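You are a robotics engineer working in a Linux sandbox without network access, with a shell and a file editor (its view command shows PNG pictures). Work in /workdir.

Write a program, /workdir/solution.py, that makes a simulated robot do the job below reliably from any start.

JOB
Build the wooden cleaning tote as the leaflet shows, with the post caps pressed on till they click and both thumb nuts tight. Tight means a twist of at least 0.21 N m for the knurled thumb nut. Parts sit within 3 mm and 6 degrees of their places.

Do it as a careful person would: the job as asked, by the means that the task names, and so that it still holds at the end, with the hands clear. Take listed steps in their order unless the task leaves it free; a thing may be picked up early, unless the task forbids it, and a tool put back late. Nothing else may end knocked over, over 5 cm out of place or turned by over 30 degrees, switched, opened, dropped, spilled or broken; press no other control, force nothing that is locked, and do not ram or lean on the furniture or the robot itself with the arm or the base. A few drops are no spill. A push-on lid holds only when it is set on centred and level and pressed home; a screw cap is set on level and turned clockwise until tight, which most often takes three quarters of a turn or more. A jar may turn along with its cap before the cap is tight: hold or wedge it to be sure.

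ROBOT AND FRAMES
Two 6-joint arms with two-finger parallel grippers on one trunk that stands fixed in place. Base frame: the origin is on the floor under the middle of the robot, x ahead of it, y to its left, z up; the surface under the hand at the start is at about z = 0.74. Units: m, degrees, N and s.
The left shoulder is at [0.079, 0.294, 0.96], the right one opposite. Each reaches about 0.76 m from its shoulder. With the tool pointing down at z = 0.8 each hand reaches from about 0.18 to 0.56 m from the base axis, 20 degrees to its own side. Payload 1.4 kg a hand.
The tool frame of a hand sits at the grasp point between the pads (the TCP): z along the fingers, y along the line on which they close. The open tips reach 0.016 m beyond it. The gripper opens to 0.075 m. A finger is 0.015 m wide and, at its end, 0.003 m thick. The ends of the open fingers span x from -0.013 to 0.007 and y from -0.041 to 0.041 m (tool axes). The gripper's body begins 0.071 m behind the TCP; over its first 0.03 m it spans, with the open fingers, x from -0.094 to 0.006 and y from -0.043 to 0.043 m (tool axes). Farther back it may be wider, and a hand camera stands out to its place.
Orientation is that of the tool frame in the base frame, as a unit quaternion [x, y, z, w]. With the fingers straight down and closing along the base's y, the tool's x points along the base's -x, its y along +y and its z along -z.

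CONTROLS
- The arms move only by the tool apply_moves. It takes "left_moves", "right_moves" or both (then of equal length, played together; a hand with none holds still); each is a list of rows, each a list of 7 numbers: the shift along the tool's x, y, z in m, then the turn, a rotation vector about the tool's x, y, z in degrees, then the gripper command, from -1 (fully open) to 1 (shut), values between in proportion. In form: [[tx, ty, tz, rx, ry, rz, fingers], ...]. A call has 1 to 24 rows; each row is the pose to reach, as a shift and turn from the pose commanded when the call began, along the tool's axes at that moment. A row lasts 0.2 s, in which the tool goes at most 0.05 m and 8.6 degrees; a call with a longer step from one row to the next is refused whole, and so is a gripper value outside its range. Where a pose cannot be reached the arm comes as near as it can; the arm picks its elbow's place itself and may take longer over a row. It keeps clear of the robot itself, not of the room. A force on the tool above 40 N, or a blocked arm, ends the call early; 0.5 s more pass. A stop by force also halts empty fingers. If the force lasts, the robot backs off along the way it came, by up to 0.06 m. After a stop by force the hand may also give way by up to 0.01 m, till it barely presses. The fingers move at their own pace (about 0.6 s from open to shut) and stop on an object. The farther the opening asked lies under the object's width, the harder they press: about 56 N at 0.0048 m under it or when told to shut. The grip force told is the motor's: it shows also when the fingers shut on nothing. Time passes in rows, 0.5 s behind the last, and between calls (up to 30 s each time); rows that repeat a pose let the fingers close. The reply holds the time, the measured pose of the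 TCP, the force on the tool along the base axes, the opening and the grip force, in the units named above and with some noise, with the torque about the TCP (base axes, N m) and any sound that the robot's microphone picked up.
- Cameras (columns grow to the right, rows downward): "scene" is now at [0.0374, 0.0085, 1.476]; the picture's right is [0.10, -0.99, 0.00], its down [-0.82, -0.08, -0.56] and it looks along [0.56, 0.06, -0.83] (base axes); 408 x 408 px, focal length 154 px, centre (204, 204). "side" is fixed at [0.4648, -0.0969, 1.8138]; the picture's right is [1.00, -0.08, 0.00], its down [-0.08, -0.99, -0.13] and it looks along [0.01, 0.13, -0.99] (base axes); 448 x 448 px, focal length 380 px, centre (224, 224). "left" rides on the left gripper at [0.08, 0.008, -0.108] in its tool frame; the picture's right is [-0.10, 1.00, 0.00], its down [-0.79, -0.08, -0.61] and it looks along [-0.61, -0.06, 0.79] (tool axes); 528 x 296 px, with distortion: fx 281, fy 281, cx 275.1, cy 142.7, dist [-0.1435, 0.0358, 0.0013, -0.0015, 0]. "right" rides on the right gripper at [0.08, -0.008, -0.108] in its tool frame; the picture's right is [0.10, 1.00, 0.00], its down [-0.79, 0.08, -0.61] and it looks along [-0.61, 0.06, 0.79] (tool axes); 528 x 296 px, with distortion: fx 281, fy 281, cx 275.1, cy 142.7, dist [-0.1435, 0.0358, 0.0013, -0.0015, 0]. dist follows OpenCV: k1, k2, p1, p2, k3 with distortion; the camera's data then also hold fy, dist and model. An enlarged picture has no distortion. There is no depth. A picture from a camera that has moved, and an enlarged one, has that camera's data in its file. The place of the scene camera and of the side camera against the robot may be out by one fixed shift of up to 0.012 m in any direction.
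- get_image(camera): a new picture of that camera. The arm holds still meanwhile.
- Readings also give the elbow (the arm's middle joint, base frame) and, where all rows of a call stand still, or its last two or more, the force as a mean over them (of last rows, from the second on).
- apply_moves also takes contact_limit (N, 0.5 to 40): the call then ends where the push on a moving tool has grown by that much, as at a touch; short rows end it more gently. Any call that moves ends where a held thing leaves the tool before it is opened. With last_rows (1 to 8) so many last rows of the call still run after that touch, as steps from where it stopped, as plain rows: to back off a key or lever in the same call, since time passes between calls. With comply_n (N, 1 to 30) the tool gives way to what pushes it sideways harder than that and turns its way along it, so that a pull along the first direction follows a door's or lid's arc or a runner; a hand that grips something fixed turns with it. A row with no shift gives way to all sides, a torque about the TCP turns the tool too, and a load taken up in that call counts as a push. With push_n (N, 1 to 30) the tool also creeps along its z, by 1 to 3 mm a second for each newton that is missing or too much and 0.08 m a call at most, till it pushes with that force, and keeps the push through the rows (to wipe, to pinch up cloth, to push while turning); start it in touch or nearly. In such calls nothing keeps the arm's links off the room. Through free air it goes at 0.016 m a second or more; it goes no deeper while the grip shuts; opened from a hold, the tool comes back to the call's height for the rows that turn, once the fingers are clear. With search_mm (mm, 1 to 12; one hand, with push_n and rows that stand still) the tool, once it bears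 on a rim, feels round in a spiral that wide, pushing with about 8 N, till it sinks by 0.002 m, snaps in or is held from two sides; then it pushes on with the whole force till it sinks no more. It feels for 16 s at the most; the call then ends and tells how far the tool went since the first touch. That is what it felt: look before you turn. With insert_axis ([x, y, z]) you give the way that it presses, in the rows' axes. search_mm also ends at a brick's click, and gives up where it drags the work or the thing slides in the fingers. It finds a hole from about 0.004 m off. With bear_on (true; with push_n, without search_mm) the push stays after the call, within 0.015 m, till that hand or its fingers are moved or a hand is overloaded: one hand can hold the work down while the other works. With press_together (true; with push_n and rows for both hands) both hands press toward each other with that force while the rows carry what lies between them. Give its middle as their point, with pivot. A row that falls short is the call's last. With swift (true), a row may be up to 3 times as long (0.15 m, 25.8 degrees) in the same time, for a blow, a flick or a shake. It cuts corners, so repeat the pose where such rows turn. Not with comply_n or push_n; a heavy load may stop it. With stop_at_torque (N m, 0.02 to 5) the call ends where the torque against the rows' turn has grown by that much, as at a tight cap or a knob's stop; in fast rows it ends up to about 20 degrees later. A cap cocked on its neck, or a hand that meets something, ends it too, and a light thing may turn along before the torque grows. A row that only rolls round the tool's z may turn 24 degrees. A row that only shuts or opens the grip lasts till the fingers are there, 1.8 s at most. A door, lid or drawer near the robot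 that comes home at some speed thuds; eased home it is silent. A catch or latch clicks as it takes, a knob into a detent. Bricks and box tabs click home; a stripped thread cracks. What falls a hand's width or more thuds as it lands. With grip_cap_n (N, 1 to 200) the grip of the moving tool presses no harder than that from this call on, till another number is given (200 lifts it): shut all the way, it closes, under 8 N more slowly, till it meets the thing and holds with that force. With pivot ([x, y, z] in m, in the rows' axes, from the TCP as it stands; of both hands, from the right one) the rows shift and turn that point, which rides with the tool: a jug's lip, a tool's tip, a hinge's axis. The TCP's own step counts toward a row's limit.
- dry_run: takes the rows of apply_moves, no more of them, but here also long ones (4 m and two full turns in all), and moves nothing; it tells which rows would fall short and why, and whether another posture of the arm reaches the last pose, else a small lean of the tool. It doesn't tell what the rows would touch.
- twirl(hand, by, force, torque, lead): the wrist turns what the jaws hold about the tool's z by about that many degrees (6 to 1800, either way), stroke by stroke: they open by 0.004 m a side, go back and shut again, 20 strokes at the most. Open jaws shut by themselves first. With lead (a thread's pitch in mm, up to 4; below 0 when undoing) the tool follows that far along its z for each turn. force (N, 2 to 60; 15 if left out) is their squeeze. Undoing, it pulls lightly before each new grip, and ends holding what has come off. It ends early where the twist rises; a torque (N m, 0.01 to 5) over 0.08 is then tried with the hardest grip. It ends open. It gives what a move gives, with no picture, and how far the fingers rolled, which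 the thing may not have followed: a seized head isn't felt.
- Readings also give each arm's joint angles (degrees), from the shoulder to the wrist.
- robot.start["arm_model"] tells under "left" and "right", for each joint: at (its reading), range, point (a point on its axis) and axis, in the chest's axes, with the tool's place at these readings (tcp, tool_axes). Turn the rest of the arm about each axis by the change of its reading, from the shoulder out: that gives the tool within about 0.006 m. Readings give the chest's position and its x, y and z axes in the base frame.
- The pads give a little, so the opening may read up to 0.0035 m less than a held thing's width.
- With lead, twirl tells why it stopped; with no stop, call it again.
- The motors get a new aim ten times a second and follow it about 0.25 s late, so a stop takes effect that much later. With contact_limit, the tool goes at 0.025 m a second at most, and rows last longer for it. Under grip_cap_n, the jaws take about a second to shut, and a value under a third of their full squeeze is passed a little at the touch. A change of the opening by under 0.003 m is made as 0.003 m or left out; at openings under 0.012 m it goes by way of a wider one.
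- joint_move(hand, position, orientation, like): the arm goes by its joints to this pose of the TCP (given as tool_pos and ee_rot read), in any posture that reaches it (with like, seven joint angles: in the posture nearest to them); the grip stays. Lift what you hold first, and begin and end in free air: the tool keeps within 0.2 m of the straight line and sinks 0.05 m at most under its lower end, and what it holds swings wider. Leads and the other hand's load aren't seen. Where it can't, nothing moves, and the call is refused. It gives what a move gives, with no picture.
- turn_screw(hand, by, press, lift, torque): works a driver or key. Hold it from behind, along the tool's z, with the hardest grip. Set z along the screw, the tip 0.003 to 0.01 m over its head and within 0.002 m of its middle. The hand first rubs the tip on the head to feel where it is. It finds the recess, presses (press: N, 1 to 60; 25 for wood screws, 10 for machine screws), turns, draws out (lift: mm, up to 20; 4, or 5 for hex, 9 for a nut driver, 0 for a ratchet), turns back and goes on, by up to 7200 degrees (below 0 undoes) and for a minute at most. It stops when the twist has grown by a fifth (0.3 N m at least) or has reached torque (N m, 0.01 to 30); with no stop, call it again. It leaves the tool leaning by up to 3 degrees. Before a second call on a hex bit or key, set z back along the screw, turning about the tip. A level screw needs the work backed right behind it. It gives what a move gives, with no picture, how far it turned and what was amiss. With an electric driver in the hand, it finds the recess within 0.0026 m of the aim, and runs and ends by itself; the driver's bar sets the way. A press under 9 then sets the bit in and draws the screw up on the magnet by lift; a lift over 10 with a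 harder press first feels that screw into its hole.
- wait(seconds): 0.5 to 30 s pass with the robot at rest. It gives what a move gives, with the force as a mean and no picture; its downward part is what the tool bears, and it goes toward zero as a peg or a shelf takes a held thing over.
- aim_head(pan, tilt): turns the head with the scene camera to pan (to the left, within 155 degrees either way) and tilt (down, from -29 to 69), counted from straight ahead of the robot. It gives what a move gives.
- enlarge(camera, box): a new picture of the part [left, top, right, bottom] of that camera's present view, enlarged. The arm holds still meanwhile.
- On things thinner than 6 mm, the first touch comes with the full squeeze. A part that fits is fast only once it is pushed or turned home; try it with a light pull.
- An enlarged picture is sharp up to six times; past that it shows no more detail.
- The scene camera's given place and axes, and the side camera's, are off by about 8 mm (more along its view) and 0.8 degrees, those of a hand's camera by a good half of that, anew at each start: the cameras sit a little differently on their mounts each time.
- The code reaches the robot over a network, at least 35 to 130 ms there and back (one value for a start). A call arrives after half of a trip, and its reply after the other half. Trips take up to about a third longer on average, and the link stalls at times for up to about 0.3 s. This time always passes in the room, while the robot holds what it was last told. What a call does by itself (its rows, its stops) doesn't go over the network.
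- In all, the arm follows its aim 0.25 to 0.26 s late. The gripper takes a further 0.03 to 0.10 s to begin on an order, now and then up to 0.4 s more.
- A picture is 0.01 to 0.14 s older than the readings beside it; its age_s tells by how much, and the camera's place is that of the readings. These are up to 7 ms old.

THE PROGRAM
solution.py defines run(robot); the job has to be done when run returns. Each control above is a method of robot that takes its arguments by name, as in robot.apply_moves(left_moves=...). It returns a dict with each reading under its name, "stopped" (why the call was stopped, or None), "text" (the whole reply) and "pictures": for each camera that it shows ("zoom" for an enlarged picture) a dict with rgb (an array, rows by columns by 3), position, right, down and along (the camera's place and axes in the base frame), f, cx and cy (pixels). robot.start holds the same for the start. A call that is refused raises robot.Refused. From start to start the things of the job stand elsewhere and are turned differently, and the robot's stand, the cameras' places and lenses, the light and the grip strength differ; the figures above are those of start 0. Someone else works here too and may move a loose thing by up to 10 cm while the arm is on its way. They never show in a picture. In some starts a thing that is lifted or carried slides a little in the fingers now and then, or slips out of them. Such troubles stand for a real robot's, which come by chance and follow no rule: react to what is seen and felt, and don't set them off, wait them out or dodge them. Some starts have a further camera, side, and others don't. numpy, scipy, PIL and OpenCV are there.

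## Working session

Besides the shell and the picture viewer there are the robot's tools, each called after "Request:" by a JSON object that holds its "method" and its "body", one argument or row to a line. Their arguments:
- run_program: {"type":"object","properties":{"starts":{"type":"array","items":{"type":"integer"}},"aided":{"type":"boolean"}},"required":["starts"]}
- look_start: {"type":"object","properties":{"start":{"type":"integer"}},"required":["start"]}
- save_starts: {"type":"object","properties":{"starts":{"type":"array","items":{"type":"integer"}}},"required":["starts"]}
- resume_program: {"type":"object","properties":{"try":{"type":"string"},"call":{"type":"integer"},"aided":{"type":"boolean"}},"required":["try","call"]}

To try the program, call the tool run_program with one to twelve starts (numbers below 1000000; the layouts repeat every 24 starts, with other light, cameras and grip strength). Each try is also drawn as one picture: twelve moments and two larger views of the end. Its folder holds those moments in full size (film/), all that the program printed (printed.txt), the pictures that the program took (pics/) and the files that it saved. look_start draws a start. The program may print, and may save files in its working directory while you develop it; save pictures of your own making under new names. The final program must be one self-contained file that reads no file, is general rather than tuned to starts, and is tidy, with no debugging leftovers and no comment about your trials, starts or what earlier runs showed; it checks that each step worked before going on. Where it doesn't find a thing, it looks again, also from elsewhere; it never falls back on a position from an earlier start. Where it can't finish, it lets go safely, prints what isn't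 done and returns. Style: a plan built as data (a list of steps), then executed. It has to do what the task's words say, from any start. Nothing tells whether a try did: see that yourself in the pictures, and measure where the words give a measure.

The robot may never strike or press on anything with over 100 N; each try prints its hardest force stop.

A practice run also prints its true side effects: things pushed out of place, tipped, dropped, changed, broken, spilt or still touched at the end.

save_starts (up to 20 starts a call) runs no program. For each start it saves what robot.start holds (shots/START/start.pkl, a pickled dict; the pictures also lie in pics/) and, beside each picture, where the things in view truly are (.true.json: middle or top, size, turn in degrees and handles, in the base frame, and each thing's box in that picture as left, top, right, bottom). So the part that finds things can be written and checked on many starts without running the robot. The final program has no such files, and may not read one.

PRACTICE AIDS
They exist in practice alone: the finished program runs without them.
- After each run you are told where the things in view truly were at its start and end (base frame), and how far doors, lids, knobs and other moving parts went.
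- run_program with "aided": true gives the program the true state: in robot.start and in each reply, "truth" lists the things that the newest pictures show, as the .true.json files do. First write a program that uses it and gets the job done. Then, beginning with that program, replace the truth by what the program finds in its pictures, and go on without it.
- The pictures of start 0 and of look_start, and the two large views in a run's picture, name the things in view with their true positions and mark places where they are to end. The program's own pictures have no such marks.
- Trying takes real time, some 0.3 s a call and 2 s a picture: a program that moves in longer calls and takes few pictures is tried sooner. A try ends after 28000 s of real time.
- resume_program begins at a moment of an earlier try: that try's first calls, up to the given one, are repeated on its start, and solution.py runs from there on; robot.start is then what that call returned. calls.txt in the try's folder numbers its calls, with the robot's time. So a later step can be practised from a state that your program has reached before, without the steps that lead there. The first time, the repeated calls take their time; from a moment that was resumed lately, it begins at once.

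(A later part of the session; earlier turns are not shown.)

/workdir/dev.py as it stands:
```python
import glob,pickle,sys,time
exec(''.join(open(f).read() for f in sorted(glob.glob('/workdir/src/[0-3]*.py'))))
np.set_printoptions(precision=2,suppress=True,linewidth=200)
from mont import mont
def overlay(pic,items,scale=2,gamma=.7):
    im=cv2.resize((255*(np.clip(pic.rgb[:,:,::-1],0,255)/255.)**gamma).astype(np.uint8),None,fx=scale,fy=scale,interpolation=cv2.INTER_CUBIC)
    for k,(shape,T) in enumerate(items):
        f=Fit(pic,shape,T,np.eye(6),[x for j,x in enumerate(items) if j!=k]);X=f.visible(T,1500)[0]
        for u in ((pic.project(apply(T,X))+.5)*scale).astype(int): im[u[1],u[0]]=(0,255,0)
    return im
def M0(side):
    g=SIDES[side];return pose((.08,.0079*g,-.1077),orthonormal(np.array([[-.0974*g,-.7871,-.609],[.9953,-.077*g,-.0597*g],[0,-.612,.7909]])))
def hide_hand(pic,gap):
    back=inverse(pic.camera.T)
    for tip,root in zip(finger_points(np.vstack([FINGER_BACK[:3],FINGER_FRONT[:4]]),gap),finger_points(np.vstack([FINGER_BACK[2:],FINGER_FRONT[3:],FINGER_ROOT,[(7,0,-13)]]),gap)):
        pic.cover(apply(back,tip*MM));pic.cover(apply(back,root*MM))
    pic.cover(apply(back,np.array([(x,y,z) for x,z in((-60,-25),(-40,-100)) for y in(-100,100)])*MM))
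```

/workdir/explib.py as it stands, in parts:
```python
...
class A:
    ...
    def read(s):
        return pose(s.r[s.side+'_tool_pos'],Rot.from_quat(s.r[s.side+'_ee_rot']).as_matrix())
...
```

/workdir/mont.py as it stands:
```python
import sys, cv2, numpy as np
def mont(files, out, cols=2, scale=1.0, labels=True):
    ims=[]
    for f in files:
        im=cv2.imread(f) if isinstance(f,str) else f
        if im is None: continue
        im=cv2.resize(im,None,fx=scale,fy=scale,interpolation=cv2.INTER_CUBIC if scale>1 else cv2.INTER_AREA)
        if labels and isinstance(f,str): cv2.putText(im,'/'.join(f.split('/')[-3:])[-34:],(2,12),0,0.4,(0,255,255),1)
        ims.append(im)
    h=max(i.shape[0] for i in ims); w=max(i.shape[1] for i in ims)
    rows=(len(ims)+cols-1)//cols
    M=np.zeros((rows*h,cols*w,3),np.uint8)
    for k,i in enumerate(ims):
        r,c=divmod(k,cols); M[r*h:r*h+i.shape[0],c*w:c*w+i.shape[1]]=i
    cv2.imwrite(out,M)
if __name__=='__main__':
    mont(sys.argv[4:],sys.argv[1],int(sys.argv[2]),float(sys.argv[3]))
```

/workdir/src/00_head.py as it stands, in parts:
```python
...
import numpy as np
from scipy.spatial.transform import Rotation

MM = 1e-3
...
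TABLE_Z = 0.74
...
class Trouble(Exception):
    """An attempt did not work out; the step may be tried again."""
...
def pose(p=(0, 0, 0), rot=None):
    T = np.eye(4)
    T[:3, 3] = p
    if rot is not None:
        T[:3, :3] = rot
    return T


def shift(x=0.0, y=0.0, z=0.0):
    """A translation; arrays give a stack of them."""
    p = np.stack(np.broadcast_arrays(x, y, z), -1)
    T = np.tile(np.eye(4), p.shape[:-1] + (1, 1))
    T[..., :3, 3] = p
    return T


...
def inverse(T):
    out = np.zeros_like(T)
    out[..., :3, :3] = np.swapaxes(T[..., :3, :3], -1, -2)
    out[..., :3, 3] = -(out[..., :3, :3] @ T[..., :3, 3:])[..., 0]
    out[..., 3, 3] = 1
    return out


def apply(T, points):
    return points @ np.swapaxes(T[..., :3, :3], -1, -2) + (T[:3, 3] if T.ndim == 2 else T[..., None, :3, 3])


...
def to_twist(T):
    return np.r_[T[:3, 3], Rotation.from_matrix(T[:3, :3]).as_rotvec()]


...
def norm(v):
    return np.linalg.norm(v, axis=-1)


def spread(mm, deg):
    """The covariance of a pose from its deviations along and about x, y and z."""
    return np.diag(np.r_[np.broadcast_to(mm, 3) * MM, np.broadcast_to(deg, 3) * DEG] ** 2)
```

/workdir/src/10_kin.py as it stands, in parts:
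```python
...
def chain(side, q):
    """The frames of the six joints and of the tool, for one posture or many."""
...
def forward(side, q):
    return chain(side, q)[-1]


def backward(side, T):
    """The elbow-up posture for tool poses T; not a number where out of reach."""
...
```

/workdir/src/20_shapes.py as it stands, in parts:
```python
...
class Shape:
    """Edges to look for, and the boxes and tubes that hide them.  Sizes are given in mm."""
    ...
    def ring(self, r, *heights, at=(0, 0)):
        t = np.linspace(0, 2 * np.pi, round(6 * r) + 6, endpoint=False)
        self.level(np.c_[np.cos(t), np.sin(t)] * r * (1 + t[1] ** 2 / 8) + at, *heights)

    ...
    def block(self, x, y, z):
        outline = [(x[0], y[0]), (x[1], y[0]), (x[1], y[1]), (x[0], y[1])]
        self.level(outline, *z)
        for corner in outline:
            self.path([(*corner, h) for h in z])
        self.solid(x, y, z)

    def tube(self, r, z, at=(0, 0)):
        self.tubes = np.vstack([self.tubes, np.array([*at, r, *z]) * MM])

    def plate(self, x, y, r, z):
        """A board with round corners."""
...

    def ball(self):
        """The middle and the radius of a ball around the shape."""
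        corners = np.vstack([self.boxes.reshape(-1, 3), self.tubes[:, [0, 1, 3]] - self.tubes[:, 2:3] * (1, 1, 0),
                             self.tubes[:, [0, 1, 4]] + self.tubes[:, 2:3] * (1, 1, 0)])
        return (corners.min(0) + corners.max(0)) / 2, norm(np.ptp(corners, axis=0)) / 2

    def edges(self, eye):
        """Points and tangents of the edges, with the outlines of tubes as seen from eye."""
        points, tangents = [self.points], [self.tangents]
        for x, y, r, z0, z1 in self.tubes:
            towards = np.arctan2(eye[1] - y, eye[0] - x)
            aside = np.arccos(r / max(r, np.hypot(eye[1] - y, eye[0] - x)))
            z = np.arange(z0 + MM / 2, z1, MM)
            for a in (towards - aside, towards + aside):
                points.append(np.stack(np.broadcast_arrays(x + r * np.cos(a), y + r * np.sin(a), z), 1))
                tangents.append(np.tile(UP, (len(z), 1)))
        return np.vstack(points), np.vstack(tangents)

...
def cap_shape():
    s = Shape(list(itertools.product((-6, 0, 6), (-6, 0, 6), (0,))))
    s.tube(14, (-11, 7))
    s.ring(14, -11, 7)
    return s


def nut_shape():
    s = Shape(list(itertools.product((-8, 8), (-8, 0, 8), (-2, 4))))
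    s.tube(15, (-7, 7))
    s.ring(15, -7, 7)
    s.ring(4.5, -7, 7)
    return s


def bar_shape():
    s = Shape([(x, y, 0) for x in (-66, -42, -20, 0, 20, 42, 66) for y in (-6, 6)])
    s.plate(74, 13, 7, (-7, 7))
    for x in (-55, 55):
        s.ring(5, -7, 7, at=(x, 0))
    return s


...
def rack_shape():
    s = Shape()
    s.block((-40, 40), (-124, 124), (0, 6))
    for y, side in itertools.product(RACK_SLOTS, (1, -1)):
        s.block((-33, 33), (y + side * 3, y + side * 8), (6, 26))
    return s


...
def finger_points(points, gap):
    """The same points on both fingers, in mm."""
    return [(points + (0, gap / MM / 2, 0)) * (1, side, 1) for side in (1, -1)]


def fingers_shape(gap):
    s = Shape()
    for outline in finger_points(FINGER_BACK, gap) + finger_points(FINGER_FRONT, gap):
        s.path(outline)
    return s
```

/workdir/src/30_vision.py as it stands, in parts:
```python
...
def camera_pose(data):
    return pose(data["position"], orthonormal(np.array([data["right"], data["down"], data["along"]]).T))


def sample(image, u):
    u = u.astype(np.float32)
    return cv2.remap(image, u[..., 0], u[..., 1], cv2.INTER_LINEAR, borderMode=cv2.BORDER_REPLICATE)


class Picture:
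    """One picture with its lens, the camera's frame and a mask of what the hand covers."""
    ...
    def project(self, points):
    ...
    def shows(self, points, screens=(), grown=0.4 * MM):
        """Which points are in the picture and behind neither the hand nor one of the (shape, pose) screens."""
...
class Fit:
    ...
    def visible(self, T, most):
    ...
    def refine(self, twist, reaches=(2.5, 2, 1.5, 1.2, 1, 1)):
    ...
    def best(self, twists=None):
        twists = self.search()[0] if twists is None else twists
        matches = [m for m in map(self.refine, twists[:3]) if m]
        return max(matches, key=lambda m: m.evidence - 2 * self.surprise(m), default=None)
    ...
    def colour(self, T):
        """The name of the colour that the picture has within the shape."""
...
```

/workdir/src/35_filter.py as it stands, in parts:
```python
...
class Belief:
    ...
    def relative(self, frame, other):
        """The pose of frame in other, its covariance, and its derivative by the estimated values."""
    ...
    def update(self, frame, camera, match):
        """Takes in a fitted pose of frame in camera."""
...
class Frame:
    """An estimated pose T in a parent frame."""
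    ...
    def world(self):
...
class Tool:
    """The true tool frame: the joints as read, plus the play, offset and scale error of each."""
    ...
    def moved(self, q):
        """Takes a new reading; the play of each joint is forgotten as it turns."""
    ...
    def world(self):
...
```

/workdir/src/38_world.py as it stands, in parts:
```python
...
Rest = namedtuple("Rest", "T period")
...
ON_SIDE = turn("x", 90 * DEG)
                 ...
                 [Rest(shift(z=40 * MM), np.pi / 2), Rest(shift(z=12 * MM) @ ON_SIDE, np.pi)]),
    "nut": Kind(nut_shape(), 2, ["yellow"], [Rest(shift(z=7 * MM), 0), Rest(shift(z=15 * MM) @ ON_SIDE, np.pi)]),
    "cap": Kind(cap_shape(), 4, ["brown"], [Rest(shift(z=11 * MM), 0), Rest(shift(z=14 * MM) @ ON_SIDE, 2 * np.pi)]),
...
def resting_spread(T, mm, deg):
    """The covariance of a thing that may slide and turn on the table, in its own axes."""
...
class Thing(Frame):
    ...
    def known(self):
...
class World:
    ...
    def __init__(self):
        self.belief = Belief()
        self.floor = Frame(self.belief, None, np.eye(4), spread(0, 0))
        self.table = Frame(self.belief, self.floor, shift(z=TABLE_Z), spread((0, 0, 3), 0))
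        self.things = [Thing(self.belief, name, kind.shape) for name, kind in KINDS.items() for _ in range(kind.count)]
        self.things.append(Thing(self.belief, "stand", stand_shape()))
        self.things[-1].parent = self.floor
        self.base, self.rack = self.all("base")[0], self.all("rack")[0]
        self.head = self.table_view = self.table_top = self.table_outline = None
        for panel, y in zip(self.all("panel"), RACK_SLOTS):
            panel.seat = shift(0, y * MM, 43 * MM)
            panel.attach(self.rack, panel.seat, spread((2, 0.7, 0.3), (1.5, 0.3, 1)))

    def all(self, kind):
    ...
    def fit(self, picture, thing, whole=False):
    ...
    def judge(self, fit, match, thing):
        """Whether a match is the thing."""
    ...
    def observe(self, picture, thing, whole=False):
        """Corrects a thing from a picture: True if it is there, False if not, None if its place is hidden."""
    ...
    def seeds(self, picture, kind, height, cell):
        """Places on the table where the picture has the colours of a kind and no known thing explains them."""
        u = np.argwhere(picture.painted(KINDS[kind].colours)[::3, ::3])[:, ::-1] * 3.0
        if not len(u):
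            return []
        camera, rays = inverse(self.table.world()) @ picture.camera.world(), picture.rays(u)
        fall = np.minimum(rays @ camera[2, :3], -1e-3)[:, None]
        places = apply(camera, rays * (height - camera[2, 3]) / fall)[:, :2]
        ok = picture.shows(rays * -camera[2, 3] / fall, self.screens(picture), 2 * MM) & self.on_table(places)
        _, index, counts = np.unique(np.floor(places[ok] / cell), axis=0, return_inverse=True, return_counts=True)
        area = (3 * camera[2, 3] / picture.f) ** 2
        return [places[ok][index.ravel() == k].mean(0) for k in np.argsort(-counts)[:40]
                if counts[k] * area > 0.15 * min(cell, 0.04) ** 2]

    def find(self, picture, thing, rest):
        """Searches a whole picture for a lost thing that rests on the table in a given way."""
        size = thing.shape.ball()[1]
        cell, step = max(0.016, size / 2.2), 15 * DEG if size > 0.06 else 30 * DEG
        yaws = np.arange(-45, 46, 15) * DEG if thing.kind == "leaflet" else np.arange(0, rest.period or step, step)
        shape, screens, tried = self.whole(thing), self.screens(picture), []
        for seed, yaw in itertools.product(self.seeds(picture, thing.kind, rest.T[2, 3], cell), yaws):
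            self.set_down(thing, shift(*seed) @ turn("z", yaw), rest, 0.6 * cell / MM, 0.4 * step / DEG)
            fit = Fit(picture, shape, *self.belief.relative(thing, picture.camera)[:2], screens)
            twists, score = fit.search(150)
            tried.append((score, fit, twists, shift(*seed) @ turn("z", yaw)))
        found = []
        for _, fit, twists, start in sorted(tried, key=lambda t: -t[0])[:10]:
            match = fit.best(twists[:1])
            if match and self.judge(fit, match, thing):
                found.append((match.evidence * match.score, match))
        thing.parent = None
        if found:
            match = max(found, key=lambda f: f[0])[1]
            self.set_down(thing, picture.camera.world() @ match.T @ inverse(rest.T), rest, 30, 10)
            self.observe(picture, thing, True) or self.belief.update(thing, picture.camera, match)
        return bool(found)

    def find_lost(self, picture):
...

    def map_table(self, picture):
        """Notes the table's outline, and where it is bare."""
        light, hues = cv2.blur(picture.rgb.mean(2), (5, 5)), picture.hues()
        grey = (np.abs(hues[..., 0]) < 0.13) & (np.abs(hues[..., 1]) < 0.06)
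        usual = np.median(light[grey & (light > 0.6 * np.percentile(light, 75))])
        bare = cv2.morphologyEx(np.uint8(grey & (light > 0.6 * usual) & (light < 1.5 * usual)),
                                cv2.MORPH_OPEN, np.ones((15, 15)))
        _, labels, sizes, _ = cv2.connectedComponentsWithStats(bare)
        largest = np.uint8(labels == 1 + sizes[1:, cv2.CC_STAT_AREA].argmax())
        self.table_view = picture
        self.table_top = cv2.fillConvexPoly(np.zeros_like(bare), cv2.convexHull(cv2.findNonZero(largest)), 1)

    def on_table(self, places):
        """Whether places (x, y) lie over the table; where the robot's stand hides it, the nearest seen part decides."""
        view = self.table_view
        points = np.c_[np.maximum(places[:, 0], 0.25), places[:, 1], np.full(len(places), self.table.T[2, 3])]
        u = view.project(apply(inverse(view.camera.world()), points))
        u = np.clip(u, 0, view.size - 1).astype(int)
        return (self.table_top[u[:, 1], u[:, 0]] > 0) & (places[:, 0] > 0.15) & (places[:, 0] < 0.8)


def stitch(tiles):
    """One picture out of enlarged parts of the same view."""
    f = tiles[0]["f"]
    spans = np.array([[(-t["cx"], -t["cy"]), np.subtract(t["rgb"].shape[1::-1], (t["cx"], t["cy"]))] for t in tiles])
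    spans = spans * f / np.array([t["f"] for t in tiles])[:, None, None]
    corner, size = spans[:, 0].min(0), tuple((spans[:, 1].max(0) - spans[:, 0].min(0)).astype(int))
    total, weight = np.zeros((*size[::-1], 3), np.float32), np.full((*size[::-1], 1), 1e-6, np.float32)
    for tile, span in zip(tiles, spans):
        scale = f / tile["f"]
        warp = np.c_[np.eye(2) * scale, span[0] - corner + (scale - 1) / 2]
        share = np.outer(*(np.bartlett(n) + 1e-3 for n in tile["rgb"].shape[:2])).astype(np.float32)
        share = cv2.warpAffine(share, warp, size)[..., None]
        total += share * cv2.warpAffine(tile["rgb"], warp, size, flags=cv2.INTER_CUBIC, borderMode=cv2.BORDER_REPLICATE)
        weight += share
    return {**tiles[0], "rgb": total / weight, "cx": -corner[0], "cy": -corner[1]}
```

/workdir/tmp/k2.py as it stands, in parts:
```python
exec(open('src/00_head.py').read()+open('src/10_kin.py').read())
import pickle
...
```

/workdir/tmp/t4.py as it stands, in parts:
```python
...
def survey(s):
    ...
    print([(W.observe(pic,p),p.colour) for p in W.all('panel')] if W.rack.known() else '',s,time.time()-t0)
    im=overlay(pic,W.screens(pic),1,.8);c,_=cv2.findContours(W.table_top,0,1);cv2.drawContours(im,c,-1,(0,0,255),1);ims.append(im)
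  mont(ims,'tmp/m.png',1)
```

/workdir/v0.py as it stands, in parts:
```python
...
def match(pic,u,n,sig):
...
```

View /workdir/tmp/m.png

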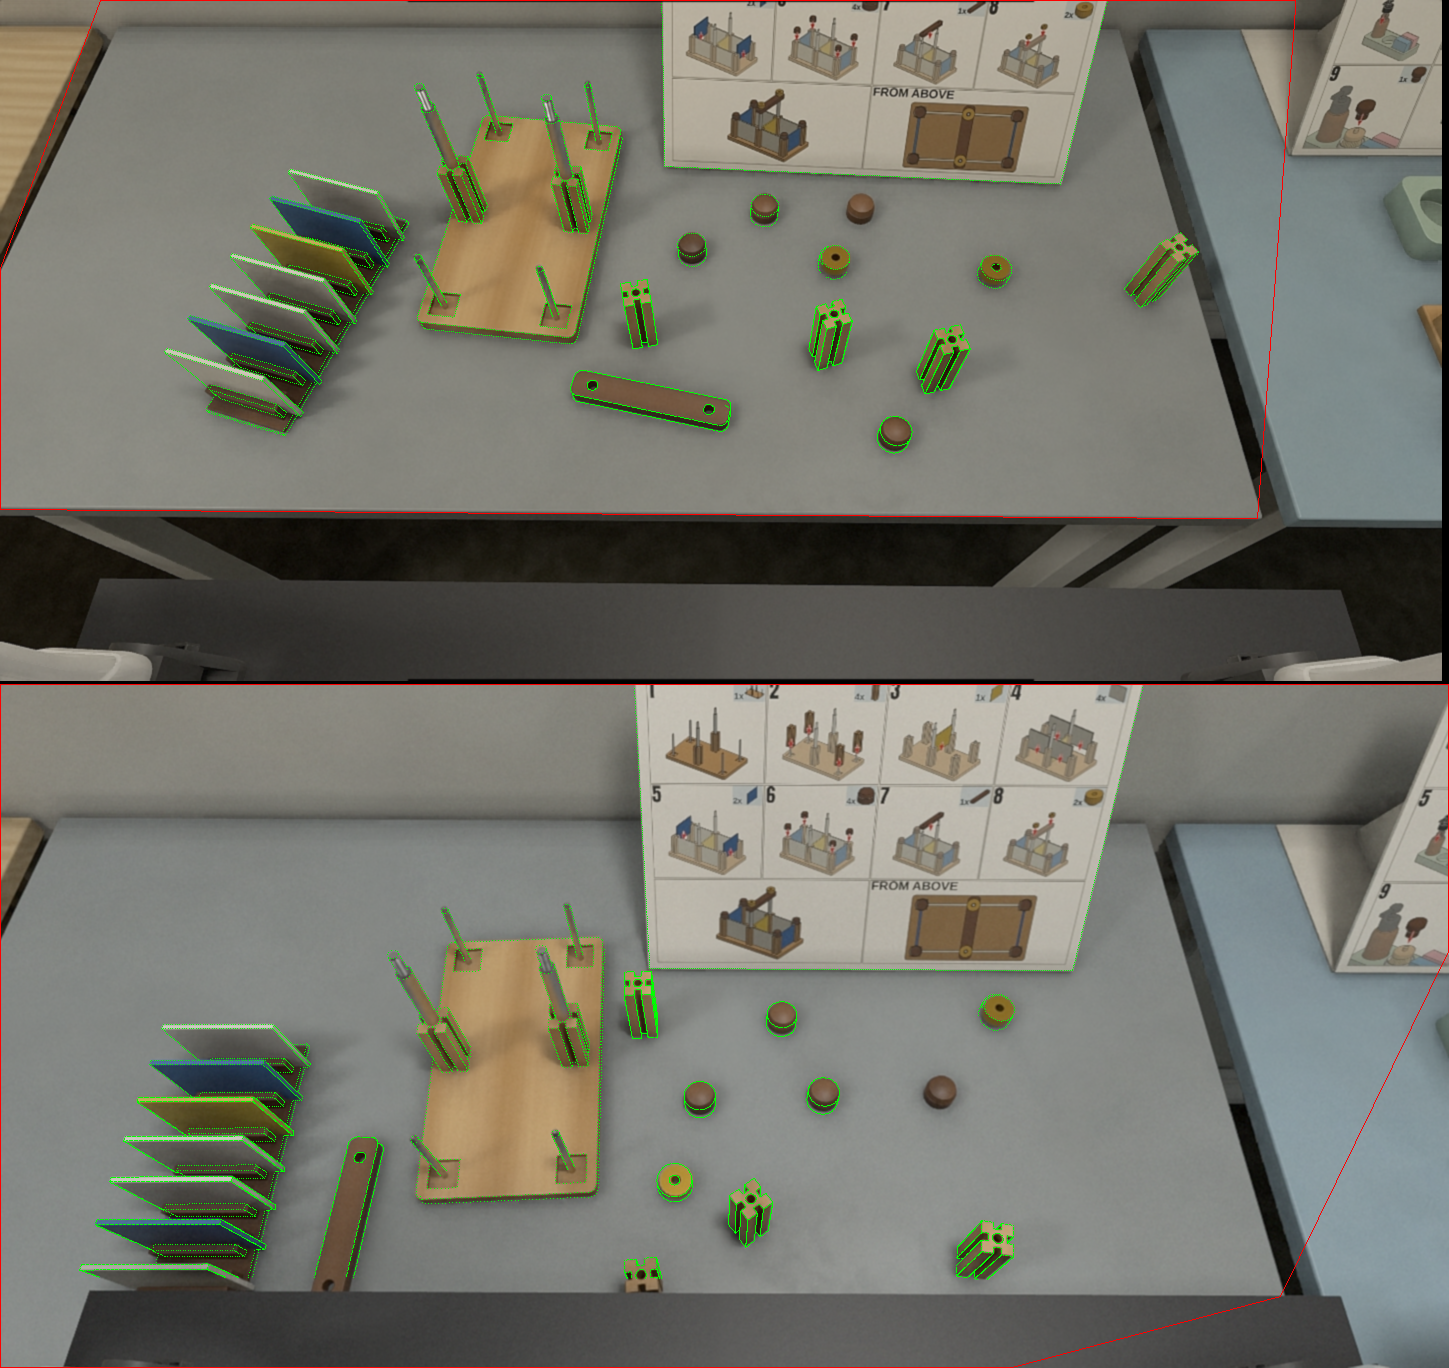

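```bash
cd /workdir && python3 - <<'E'
s=open('src/38_world.py').read()
s=s.replace("            if match and self.judge(fit, match, thing):\n","            if match and self.judge(fit, match, thing) and (fit.colour(match.T) or not len(shape.core)):\n")
a=s.index('    def map_table');b=s.index('def stitch')
s=s[:a]+'''    def map_table(self, picture):
        """Notes the outline of the grey table top."""
        grid = np.stack(np.meshgrid(np.arange(0.25, 0.6, 2 * MM), np.arange(-0.7, 0.7, 2 * MM), TABLE_Z), -1)[:, :, 0]
        u = picture.project(apply(inverse(picture.camera.world()), grid))
        light, hues = sample(picture.rgb, u).mean(2), sample(picture.hues(), u)
        grey = (np.abs(hues) < (0.13, 0.06)).all(2) & (u > 0).all(2) & (u < picture.size).all(2)
        grey &= light > 0.6 * np.median(light[grey])
        _, labels, sizes, _ = cv2.connectedComponentsWithStats(cv2.morphologyEx(np.uint8(grey), cv2.MORPH_OPEN,
                                                                                np.ones((9, 9))))
        top = grid[labels == 1 + sizes[1:, cv2.CC_STAT_AREA].argmax()]
        self.table_edges = ConvexHull(top[:, :2]).equations

    def on_table(self, places, margin=0.0):
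        """Whether places (x, y) lie over the table; for its nearest and farthest strip, the next seen part decides."""
        x, y = places[..., 0], places[..., 1]
        seen = np.stack([np.clip(x, 0.26 + max(margin, 0), 0.56), y, np.ones_like(y)], -1)
        return ((seen @ self.table_edges.T).max(-1) < -margin) & (x > 0.15) & (x < 0.8)


'''+s[b:]
s=s.replace("self.head = self.table_view = self.table_top = self.table_outline = None","self.head = self.table_edges = None").replace("& self.on_table(places)","& self.on_table(places, -0.03)")
open('src/38_world.py','w').write(s)
s=open('src/00_head.py').read().replace('from scipy.spatial.transform','from scipy.spatial import ConvexHull\nfrom scipy.spatial.transform');open('src/00_head.py','w').write(s)
s=open('tmp/t4.py').read().replace(";c,_=cv2.findContours(W.table_top,0,1);cv2.drawContours(im,c,-1,(0,0,255),1)","");open('tmp/t4.py','w').write(s)
E
cat > tmp/t5.py <<'E'
__name__='x';exec(open('tmp/t4.py').read())
ALL=[]
for st in(2,3,4,6,8,10):
    L,W,pic=survey(st);W.find_lost(pic);B=W.belief;P=[pic]
    for s in SIDES:
        tool=Tool(B,s,np.zeros(6));cam=Frame(B,tool,M0(s),spread((3,3,5.5),.3))
        for e in L:
            if e['cam']!=s: continue
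            p=Picture(e['pic'],cam);gap=e['read'][s+'_finger_gap'];tool.moved(backward(s,camera_pose(e['pic'])@inverse(M0(s))))
            if e['name'][0]=='f':
                if e['name'][-1]=='z' or gap>.07:
                    T,cov,_=B.relative(tool,cam);B.update(tool,cam,Fit(p,fingers_shape(gap),T,cov).best())
            else:
                hide_hand(p,gap);W.observe(p,W.base);p.maps={}
                for t in W.things:
                    if t.known() and t.kind in('cap','nut','bar','rack'):
                        f=W.fit(p,t,True);v=f.visible(f.T,100)[2]
                        if v>80 and p.shows(f.T[None,:3,3],f.others)[0]: ALL.append((t.kind,e['pic'],p.covered,f.T,t.T,[(k.kind,inverse(cam.world())@k.world()) for k in W.things if k.known() and k is not t and k.parent is not t]))
    print(st,len(ALL),[t.kind for t in W.things if not t.known()],W.table.T[2,3],flush=True)
pickle.dump(ALL,open('tmp/parts.pkl','wb'))
ims=[]
for kind in('cap','nut'):
    A=sorted([a for a in ALL if a[0]==kind],key=lambda a:norm(a[3][:3,3]))[:12]
    for a in A:
        p=Picture(a[1],None);u=p.project(a[3][:3,3]);h=0.028*p.f/norm(a[3][:3,3]);k=130/h
        ims.append((255*(cv2.warpAffine(a[1]['rgb'][:,:,::-1],np.array([[-k,0,130+k*u[0]],[0,-k,130+k*u[1]]]),(260,260),flags=cv2.INTER_CUBIC)/255.)**.6).astype(np.uint8))
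mont(ims,'tmp/m.png',6)
E
OMP_NUM_THREADS=1 python3 tmp/t5.py
```

```text
2 34 [] 0.7405491025089702
3 70 [] 0.7391715035345576
4 116 [] 0.7408860691870885
6 139 ['nut', 'cap'] 0.739015618447783
8 152 [] 0.7412032835011126
10 185 [] 0.7397308588953536
```

View /workdir/tmp/m.png

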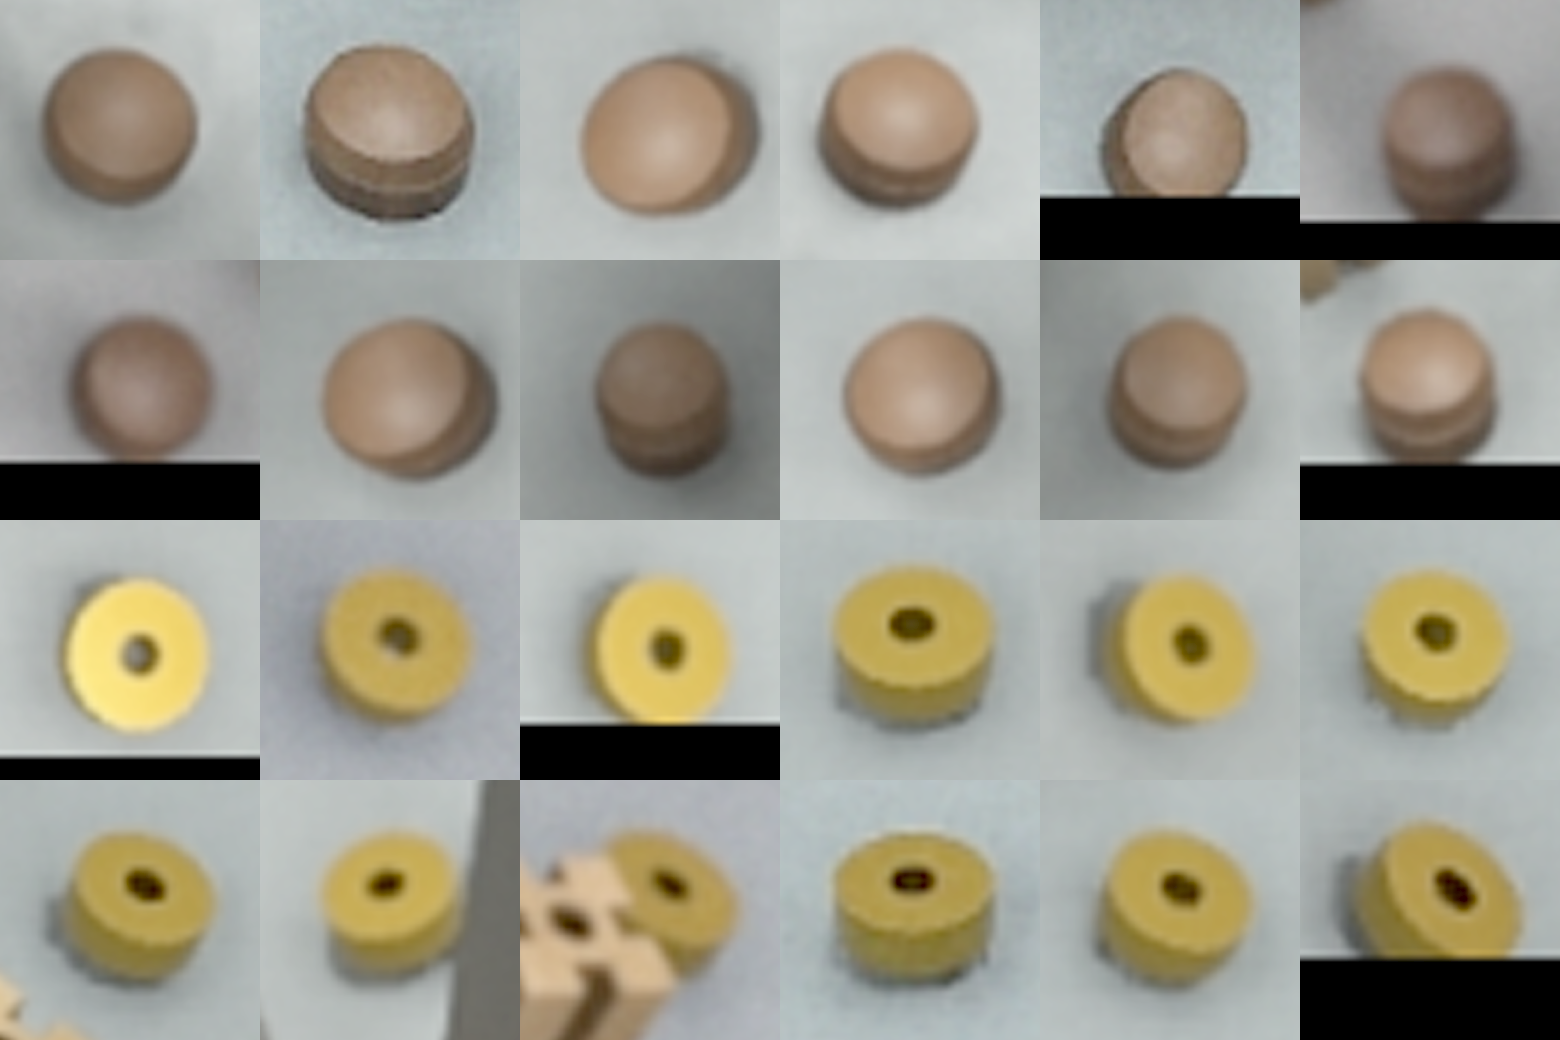

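```bash
cd /workdir && cat > tmp/t6.py <<'E'
exec(open('dev.py').read())
ALL=pickle.load(open('tmp/parts.pkl','rb'))
def cap(r0,r1,z1,z2,r2):
    s=Shape();s.tube(r0,(-11,z1));s.tube(r1,(z1,z2));s.ring(r0,-11,z1);s.ring(r2,z2);return s
def nut(r,h,rh):
    s=Shape();s.tube(r,(-7,h-7));s.ring(r,-7,h-7);s.ring(rh,h-7);return s
def bar(l,w,c,h,rh):
    s=Shape();s.plate(l,w,c,(-7,h-7));[s.ring(rh,h-7,at=(x,0)) for x in(55,-55)];return s
def rack(w,l,rw,a,b,h,pitch):
    s=Shape();s.block((-w,w),(-l,l),(0,6))
    for k in range(-3,4):
        for sg in(1,-1):s.block((-rw,rw),(k*pitch+sg*a,k*pitch+sg*b),(6,h))
        s.block((-47.5,47.5),(k*pitch-2,k*pitch+2),(6,80))
    return s
for kind,fn,p,n,steps in(('nut',nut,[15,17,4.2],24,(1,.5,.25)),('cap',cap,[14,13.5,-1,7,13.3],30,(1,.5,.25)),('bar',bar,[74,13,7,14,5],10,(.5,.25)),('rack',rack,[40,124,33,3,8,26,34],6,(2,1,.5))):
    A=sorted([a for a in ALL if a[0]==kind],key=lambda a:norm(a[3][:3,3]))[:n];F=[]
    for a in A:
        pic=Picture(a[1],None);pic.covered=a[2];f=Fit(pic,fn(*p),a[3],resting_spread(a[4],3,2 if kind in('bar','rack') else .1)+spread(.3,.1),[(KINDS[k].shape,T) for k,T in a[5] if k in KINDS])
        m=f.best()
        if m and m.score>.4:F.append((f,to_twist(inverse(f.T)@m.T)))
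    def score(p):
        s=fn(*p);r=[]
        for f,t in F:
            f.shape=s;m=f.refine(t,(2,1.5,1));r.append(m.score if m else 0)
        return np.mean(r)
    p=np.array(p,float);best=score(p)
    for st in steps:
        for k in range(len(p)):
            for sg in(1,-1):
                while True:
                    q=p.copy();q[k]+=sg*st;v=score(q)
                    if v<=best:break
                    p,best=q,v
        print(kind,len(F),p,round(best,3),flush=True)
E
time OMP_NUM_THREADS=1 python3 tmp/t6.py
```

```text
nut 23 [14.  15.   3.2] 0.845
nut 23 [14.  15.   3.7] 0.854
nut 23 [14.  15.   3.7] 0.854
cap 30 [13.  13.5 -8.   6.  12.3] 0.752
cap 30 [ 13.   14.  -10.5   3.5  12.3] 0.85
cap 30 [ 12.75  14.   -11.     3.5   12.05] 0.87
bar 10 [73.5 12.5  7.5 13.5  4.5] 0.854
bar 10 [73.75 12.75  7.75 13.    4.5 ] 0.863
rack 6 [ 40. 122.  35.   3.  10.  26.  34.] 0.724
rack 6 [ 40. 122.  36.   3.  11.  26.  34.] 0.73
rack 6 [ 39.5 122.   36.    3.   10.5  26.   34. ] 0.732
real	0m22.567s
user	0m22.143s
sys	0m0.420s
```

```bash
cd /workdir && python3 - <<'E'
s=open('src/20_shapes.py').read()
s=s.replace('''    s.tube(15, (-7, 7))
    s.ring(15, -7, 7)
    s.ring(4.5, -7, 7)''','''    s.tube(14, (-7.5, 7.5))
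    s.ring(14, -7.5, 7.5)
    s.ring(3.8, -7.5, 7.5)''').replace('s.plate(74, 13, 7, (-7, 7))','s.plate(73.9, 12.9, 7.7, (-7, 6.7))').replace('s.ring(5, -7, 7, at=(x, 0))','s.ring(4.7, -7, 6.7, at=(x, 0))')
s=s.replace('(-124, 124)','(-122, 122)').replace('s.block((-33, 33), (y + side * 3, y + side * 8), (6, 26))','s.block((-36, 36), (y + side * 3, y + side * 11), (6, 26))')
s=s.replace('''    s.tube(14, (-11, 7))
    s.ring(14, -11, 7)''','''    s.tube(14, (-11, 0))
    s.tube(13, (0, 6))
    s.ring(14, -11)
    s.ring(12.5, 6)''')
open('src/20_shapes.py','w').write(s)
s=open('src/38_world.py').read().replace('Rest(shift(z=7 * MM), 0), Rest(shift(z=15 * MM) @ ON_SIDE','Rest(shift(z=7.5 * MM), 0), Rest(shift(z=14 * MM) @ ON_SIDE');open('src/38_world.py','w').write(s)
E
cat > src/40_space.py <<'E'
# -------------------------------------------------------------- free space

def balls(radius, *points):
    return np.array([(*p, radius) for p in points], float)


FINGER_BALLS = np.vstack([
    balls(1.5, (5.5, 1.5, 14.5), (-2, 1.5, 13.5), (-8, 1.5, 7.5), (-14, 1.5, 1)),
    balls(2.5, (4.5, 2.5, 6), (-3, 2.5, 3)),
    balls(3.5, (3.5, 3.5, -3), (-7, 3.5, -5), (-18, 3.5, -7)),
    balls(5, (2, 5, -15), (-11, 5, -16), (-25, 5, -17)),
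    balls(8, (0, 8, -30), (-17, 8, -30), (-34, 8, -30)),
    balls(11, (0, 11, -47), (-22, 11, -47), (-46, 11, -47), (8, 11, -60), (-18, 11, -62), (-46, 11, -62))])
HAND_BALLS = np.vstack([
    balls(15, *itertools.product((-81, -56, -32, -7), (-30, 0, 30), (-86,))),
    balls(45, (-44, 0, -125), (-44, 0, -166)),
    balls(11, (15, 0, -122), (35, 0, -120), (55, 0, -117))])


def arm_balls(side, q, gap, load=None):
    """Balls that cover the hand, its load and the forearm: centres for each posture, and radii."""
    frames = chain(side, q)
    fingers = [np.c_[points, FINGER_BALLS[:, 3]] for points in finger_points(FINGER_BALLS[:, :3], gap)]
    hand = np.vstack([*fingers, HAND_BALLS, balls(20, (83, 8 * SIDES[side], -112))]) * MM
    if load is not None:
        hand = np.vstack([hand, load])
    forearm = balls(45, (0, 0, 0), (-60, 0, 70), (-60, 0, 130), (-60, 0, 190), (-60, 0, 245)) * MM
    centres = np.concatenate([apply(frames[-1], hand[:, :3]), apply(frames[2], forearm[:, :3])], -2)
    return centres, np.r_[hand[:, 3], forearm[:, 3]]


def filling(shape, T):
    """Balls that fill the box around a small part at pose T."""
    low, high = shape.bounds()
    radius = (high - low).min() / 2
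    axes = [np.linspace(a + radius, b - radius, 1 + round((b - a - 2 * radius) / 0.016)) for a, b in zip(low, high)]
    centres = apply(T, np.array(list(itertools.product(*axes))))
    return np.c_[centres, np.full(len(centres), radius * 1.15)]


class Space:
    """The room that an arm has, with a list of (shape, pose) in its way."""

    FAR = 0.05

    def __init__(self, side, obstacles, table_z, gap, load=None):
        self.side, self.obstacles, self.table_z, self.gap, self.load = side, obstacles, table_z, gap, load

    def room(self, q):
        """The least distance to anything, the table aside, for each posture; negative out of the joints' range."""
        ok = ((q > JOINT_LOW) & (q < JOINT_HIGH)).all(-1)
        centres, radii = arm_balls(self.side, q[ok], self.gap, self.load)
        gaps = np.full(centres.shape[:2], self.FAR)
        radii = np.broadcast_to(radii, gaps.shape)
        for shape, T in self.obstacles:
            corners = apply(T, np.array(list(itertools.product(*np.transpose(shape.bounds())))))
            near = centres[..., 2] - radii < corners[:, 2].max() + self.FAR
            near[near] = (np.abs(centres[near] - corners.mean(0)) - radii[near][:, None]
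                          < np.ptp(corners, axis=0) / 2 + self.FAR).all(1)
            if near.any():
                gaps[near] = np.minimum(gaps[near], shape.distance(apply(inverse(T), centres[near])) - radii[near])
        heights = centres[..., 2] - radii - self.table_z
        gaps = np.minimum(gaps, np.where(radii < 0.008, np.where(heights < 0, heights, self.FAR), heights))
        room = np.full(q.shape[:-1], -1.0)
        room[ok] = gaps.min(1)
        return room

    def route(self, start, goal, wanted=0.03):
        """A short list of postures from start to goal that keeps the wanted distance wherever it can."""
        def cost(routes):
            t = np.linspace(0, 1, 28)[:, None]
            q = routes[:, :-1, None] * (1 - t) + routes[:, 1:, None] * t
            tools = forward(self.side, q)[..., :3, 3]
            steps = norm(np.diff(tools, axis=2)) + 0.06 * norm(np.diff(q, axis=2))
            room = np.minimum(self.room(q), tools[..., 2] - self.table_z)
            lack = np.maximum(wanted - room, 0)[..., 1:] / wanted
            return (steps * (1 + 30 * lack ** 2)).sum((1, 2)), room.min((1, 2))

        least = min(0.008, self.room(np.array([start, goal])).min() - 0.002)
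        best = start + np.outer(np.linspace(0, 1, 4), goal - start)
        lowest, room = (value[0] for value in cost(best[None]))
        for scale in (1, 1, 0.5, 0.25, 1, 1, 0.5, 1, 1, 0.5):
            if room > least + 0.02 or (room > least and scale == 1 and lowest < self.FAR + 1.5 * norm(goal - start)
                                       and not np.allclose(best[1] - best[0], best[3] - best[2])):
                break
            routes = np.repeat(best[None], 40, 0)
            routes[:, 1:3] += scale * RANDOM.normal((0, -6, -3, 0, 0, 0), (14, 14, 14, 16, 5, 12), (40, 2, 6)) * DEG
            routes[:, 1:3] = np.clip(routes[:, 1:3], JOINT_LOW + 0.01, JOINT_HIGH - 0.01)
            costs, rooms = cost(routes)
            costs += 10 * (rooms <= least)
            if costs.min() < lowest + 10 * (room <= least):
                best, lowest, room = routes[costs.argmin()], costs.min() % 10, rooms[costs.argmin()]
        if room <= least:
            raise Trouble("no free way for the arm")
        return best


E
python3 - <<'E'
s=open('/workdir/src/20_shapes.py').read()
a=s.index('    def ball(self):');b=s.index('    def edges(self, eye):')
s=s[:a]+'''    def bounds(self):
        across = self.tubes[:, 2:3] * (1, 1, 0)
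        corners = np.vstack([self.boxes.reshape(-1, 3), self.tubes[:, [0, 1, 3]] - across,
                             self.tubes[:, [0, 1, 4]] + across])
        return corners.min(0), corners.max(0)

    def ball(self):
        """The middle and the radius of a ball around the shape."""
        low, high = self.bounds()
        return (low + high) / 2, norm(high - low) / 2

    def distance(self, points):
        """How far each point is from the solids; negative within them."""
        beyond = [np.maximum(low - points, points - high) for low, high in self.boxes]
        beyond += [np.c_[norm(points[:, :2] - (x, y)) - r, np.maximum(z0 - points[:, 2], points[:, 2] - z1)]
                   for x, y, r, z0, z1 in self.tubes]
        return np.min([norm(np.maximum(b, 0)) + np.minimum(b.max(1), 0) for b in beyond], 0)

'''+s[b:]
open('/workdir/src/20_shapes.py','w').write(s)
E
cat > tmp/t7.py <<'E'
exec(open('dev.py').read());exec(open('src/40_space.py').read())
ims=[]
for st in(9,2,4):
  S=pickle.load(open(f'shots/{st}/start.pkl','rb'))
  for c in('side',):
    p=Picture(S['pictures'][c],None);T=camera_pose(S['pictures'][c])
    for s in SIDES:
        q=backward(s,pose(S[s+'_tool_pos'],Rotation.from_quat(S[s+'_ee_rot']).as_matrix()));C,R=arm_balls(s,q,.075);X=apply(inverse(T),C);u=p.project(X);k=3.2;o=u[55]-80
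        im=(255*(cv2.warpAffine(S['pictures'][c]['rgb'][:,:,::-1],np.array([[k,0,-k*o[0]],[0,k,-k*o[1]]]),(520,520),flags=cv2.INTER_CUBIC)/255.)**.6).astype(np.uint8)
        for a,r,x in zip(u,R,X):cv2.circle(im,tuple(((a-o)*k).astype(int)),int(r*p.f/x[2]*k),(0,255,0),1)
        ims.append(im)
mont(ims,'tmp/m.png',3)
E
python3 tmp/t7.py;python3 mont.py tmp/m2.png 4 1 runs/005_start1/s_hand[012].png runs/006_start1/side1l.png
```

```text
(no output)
```

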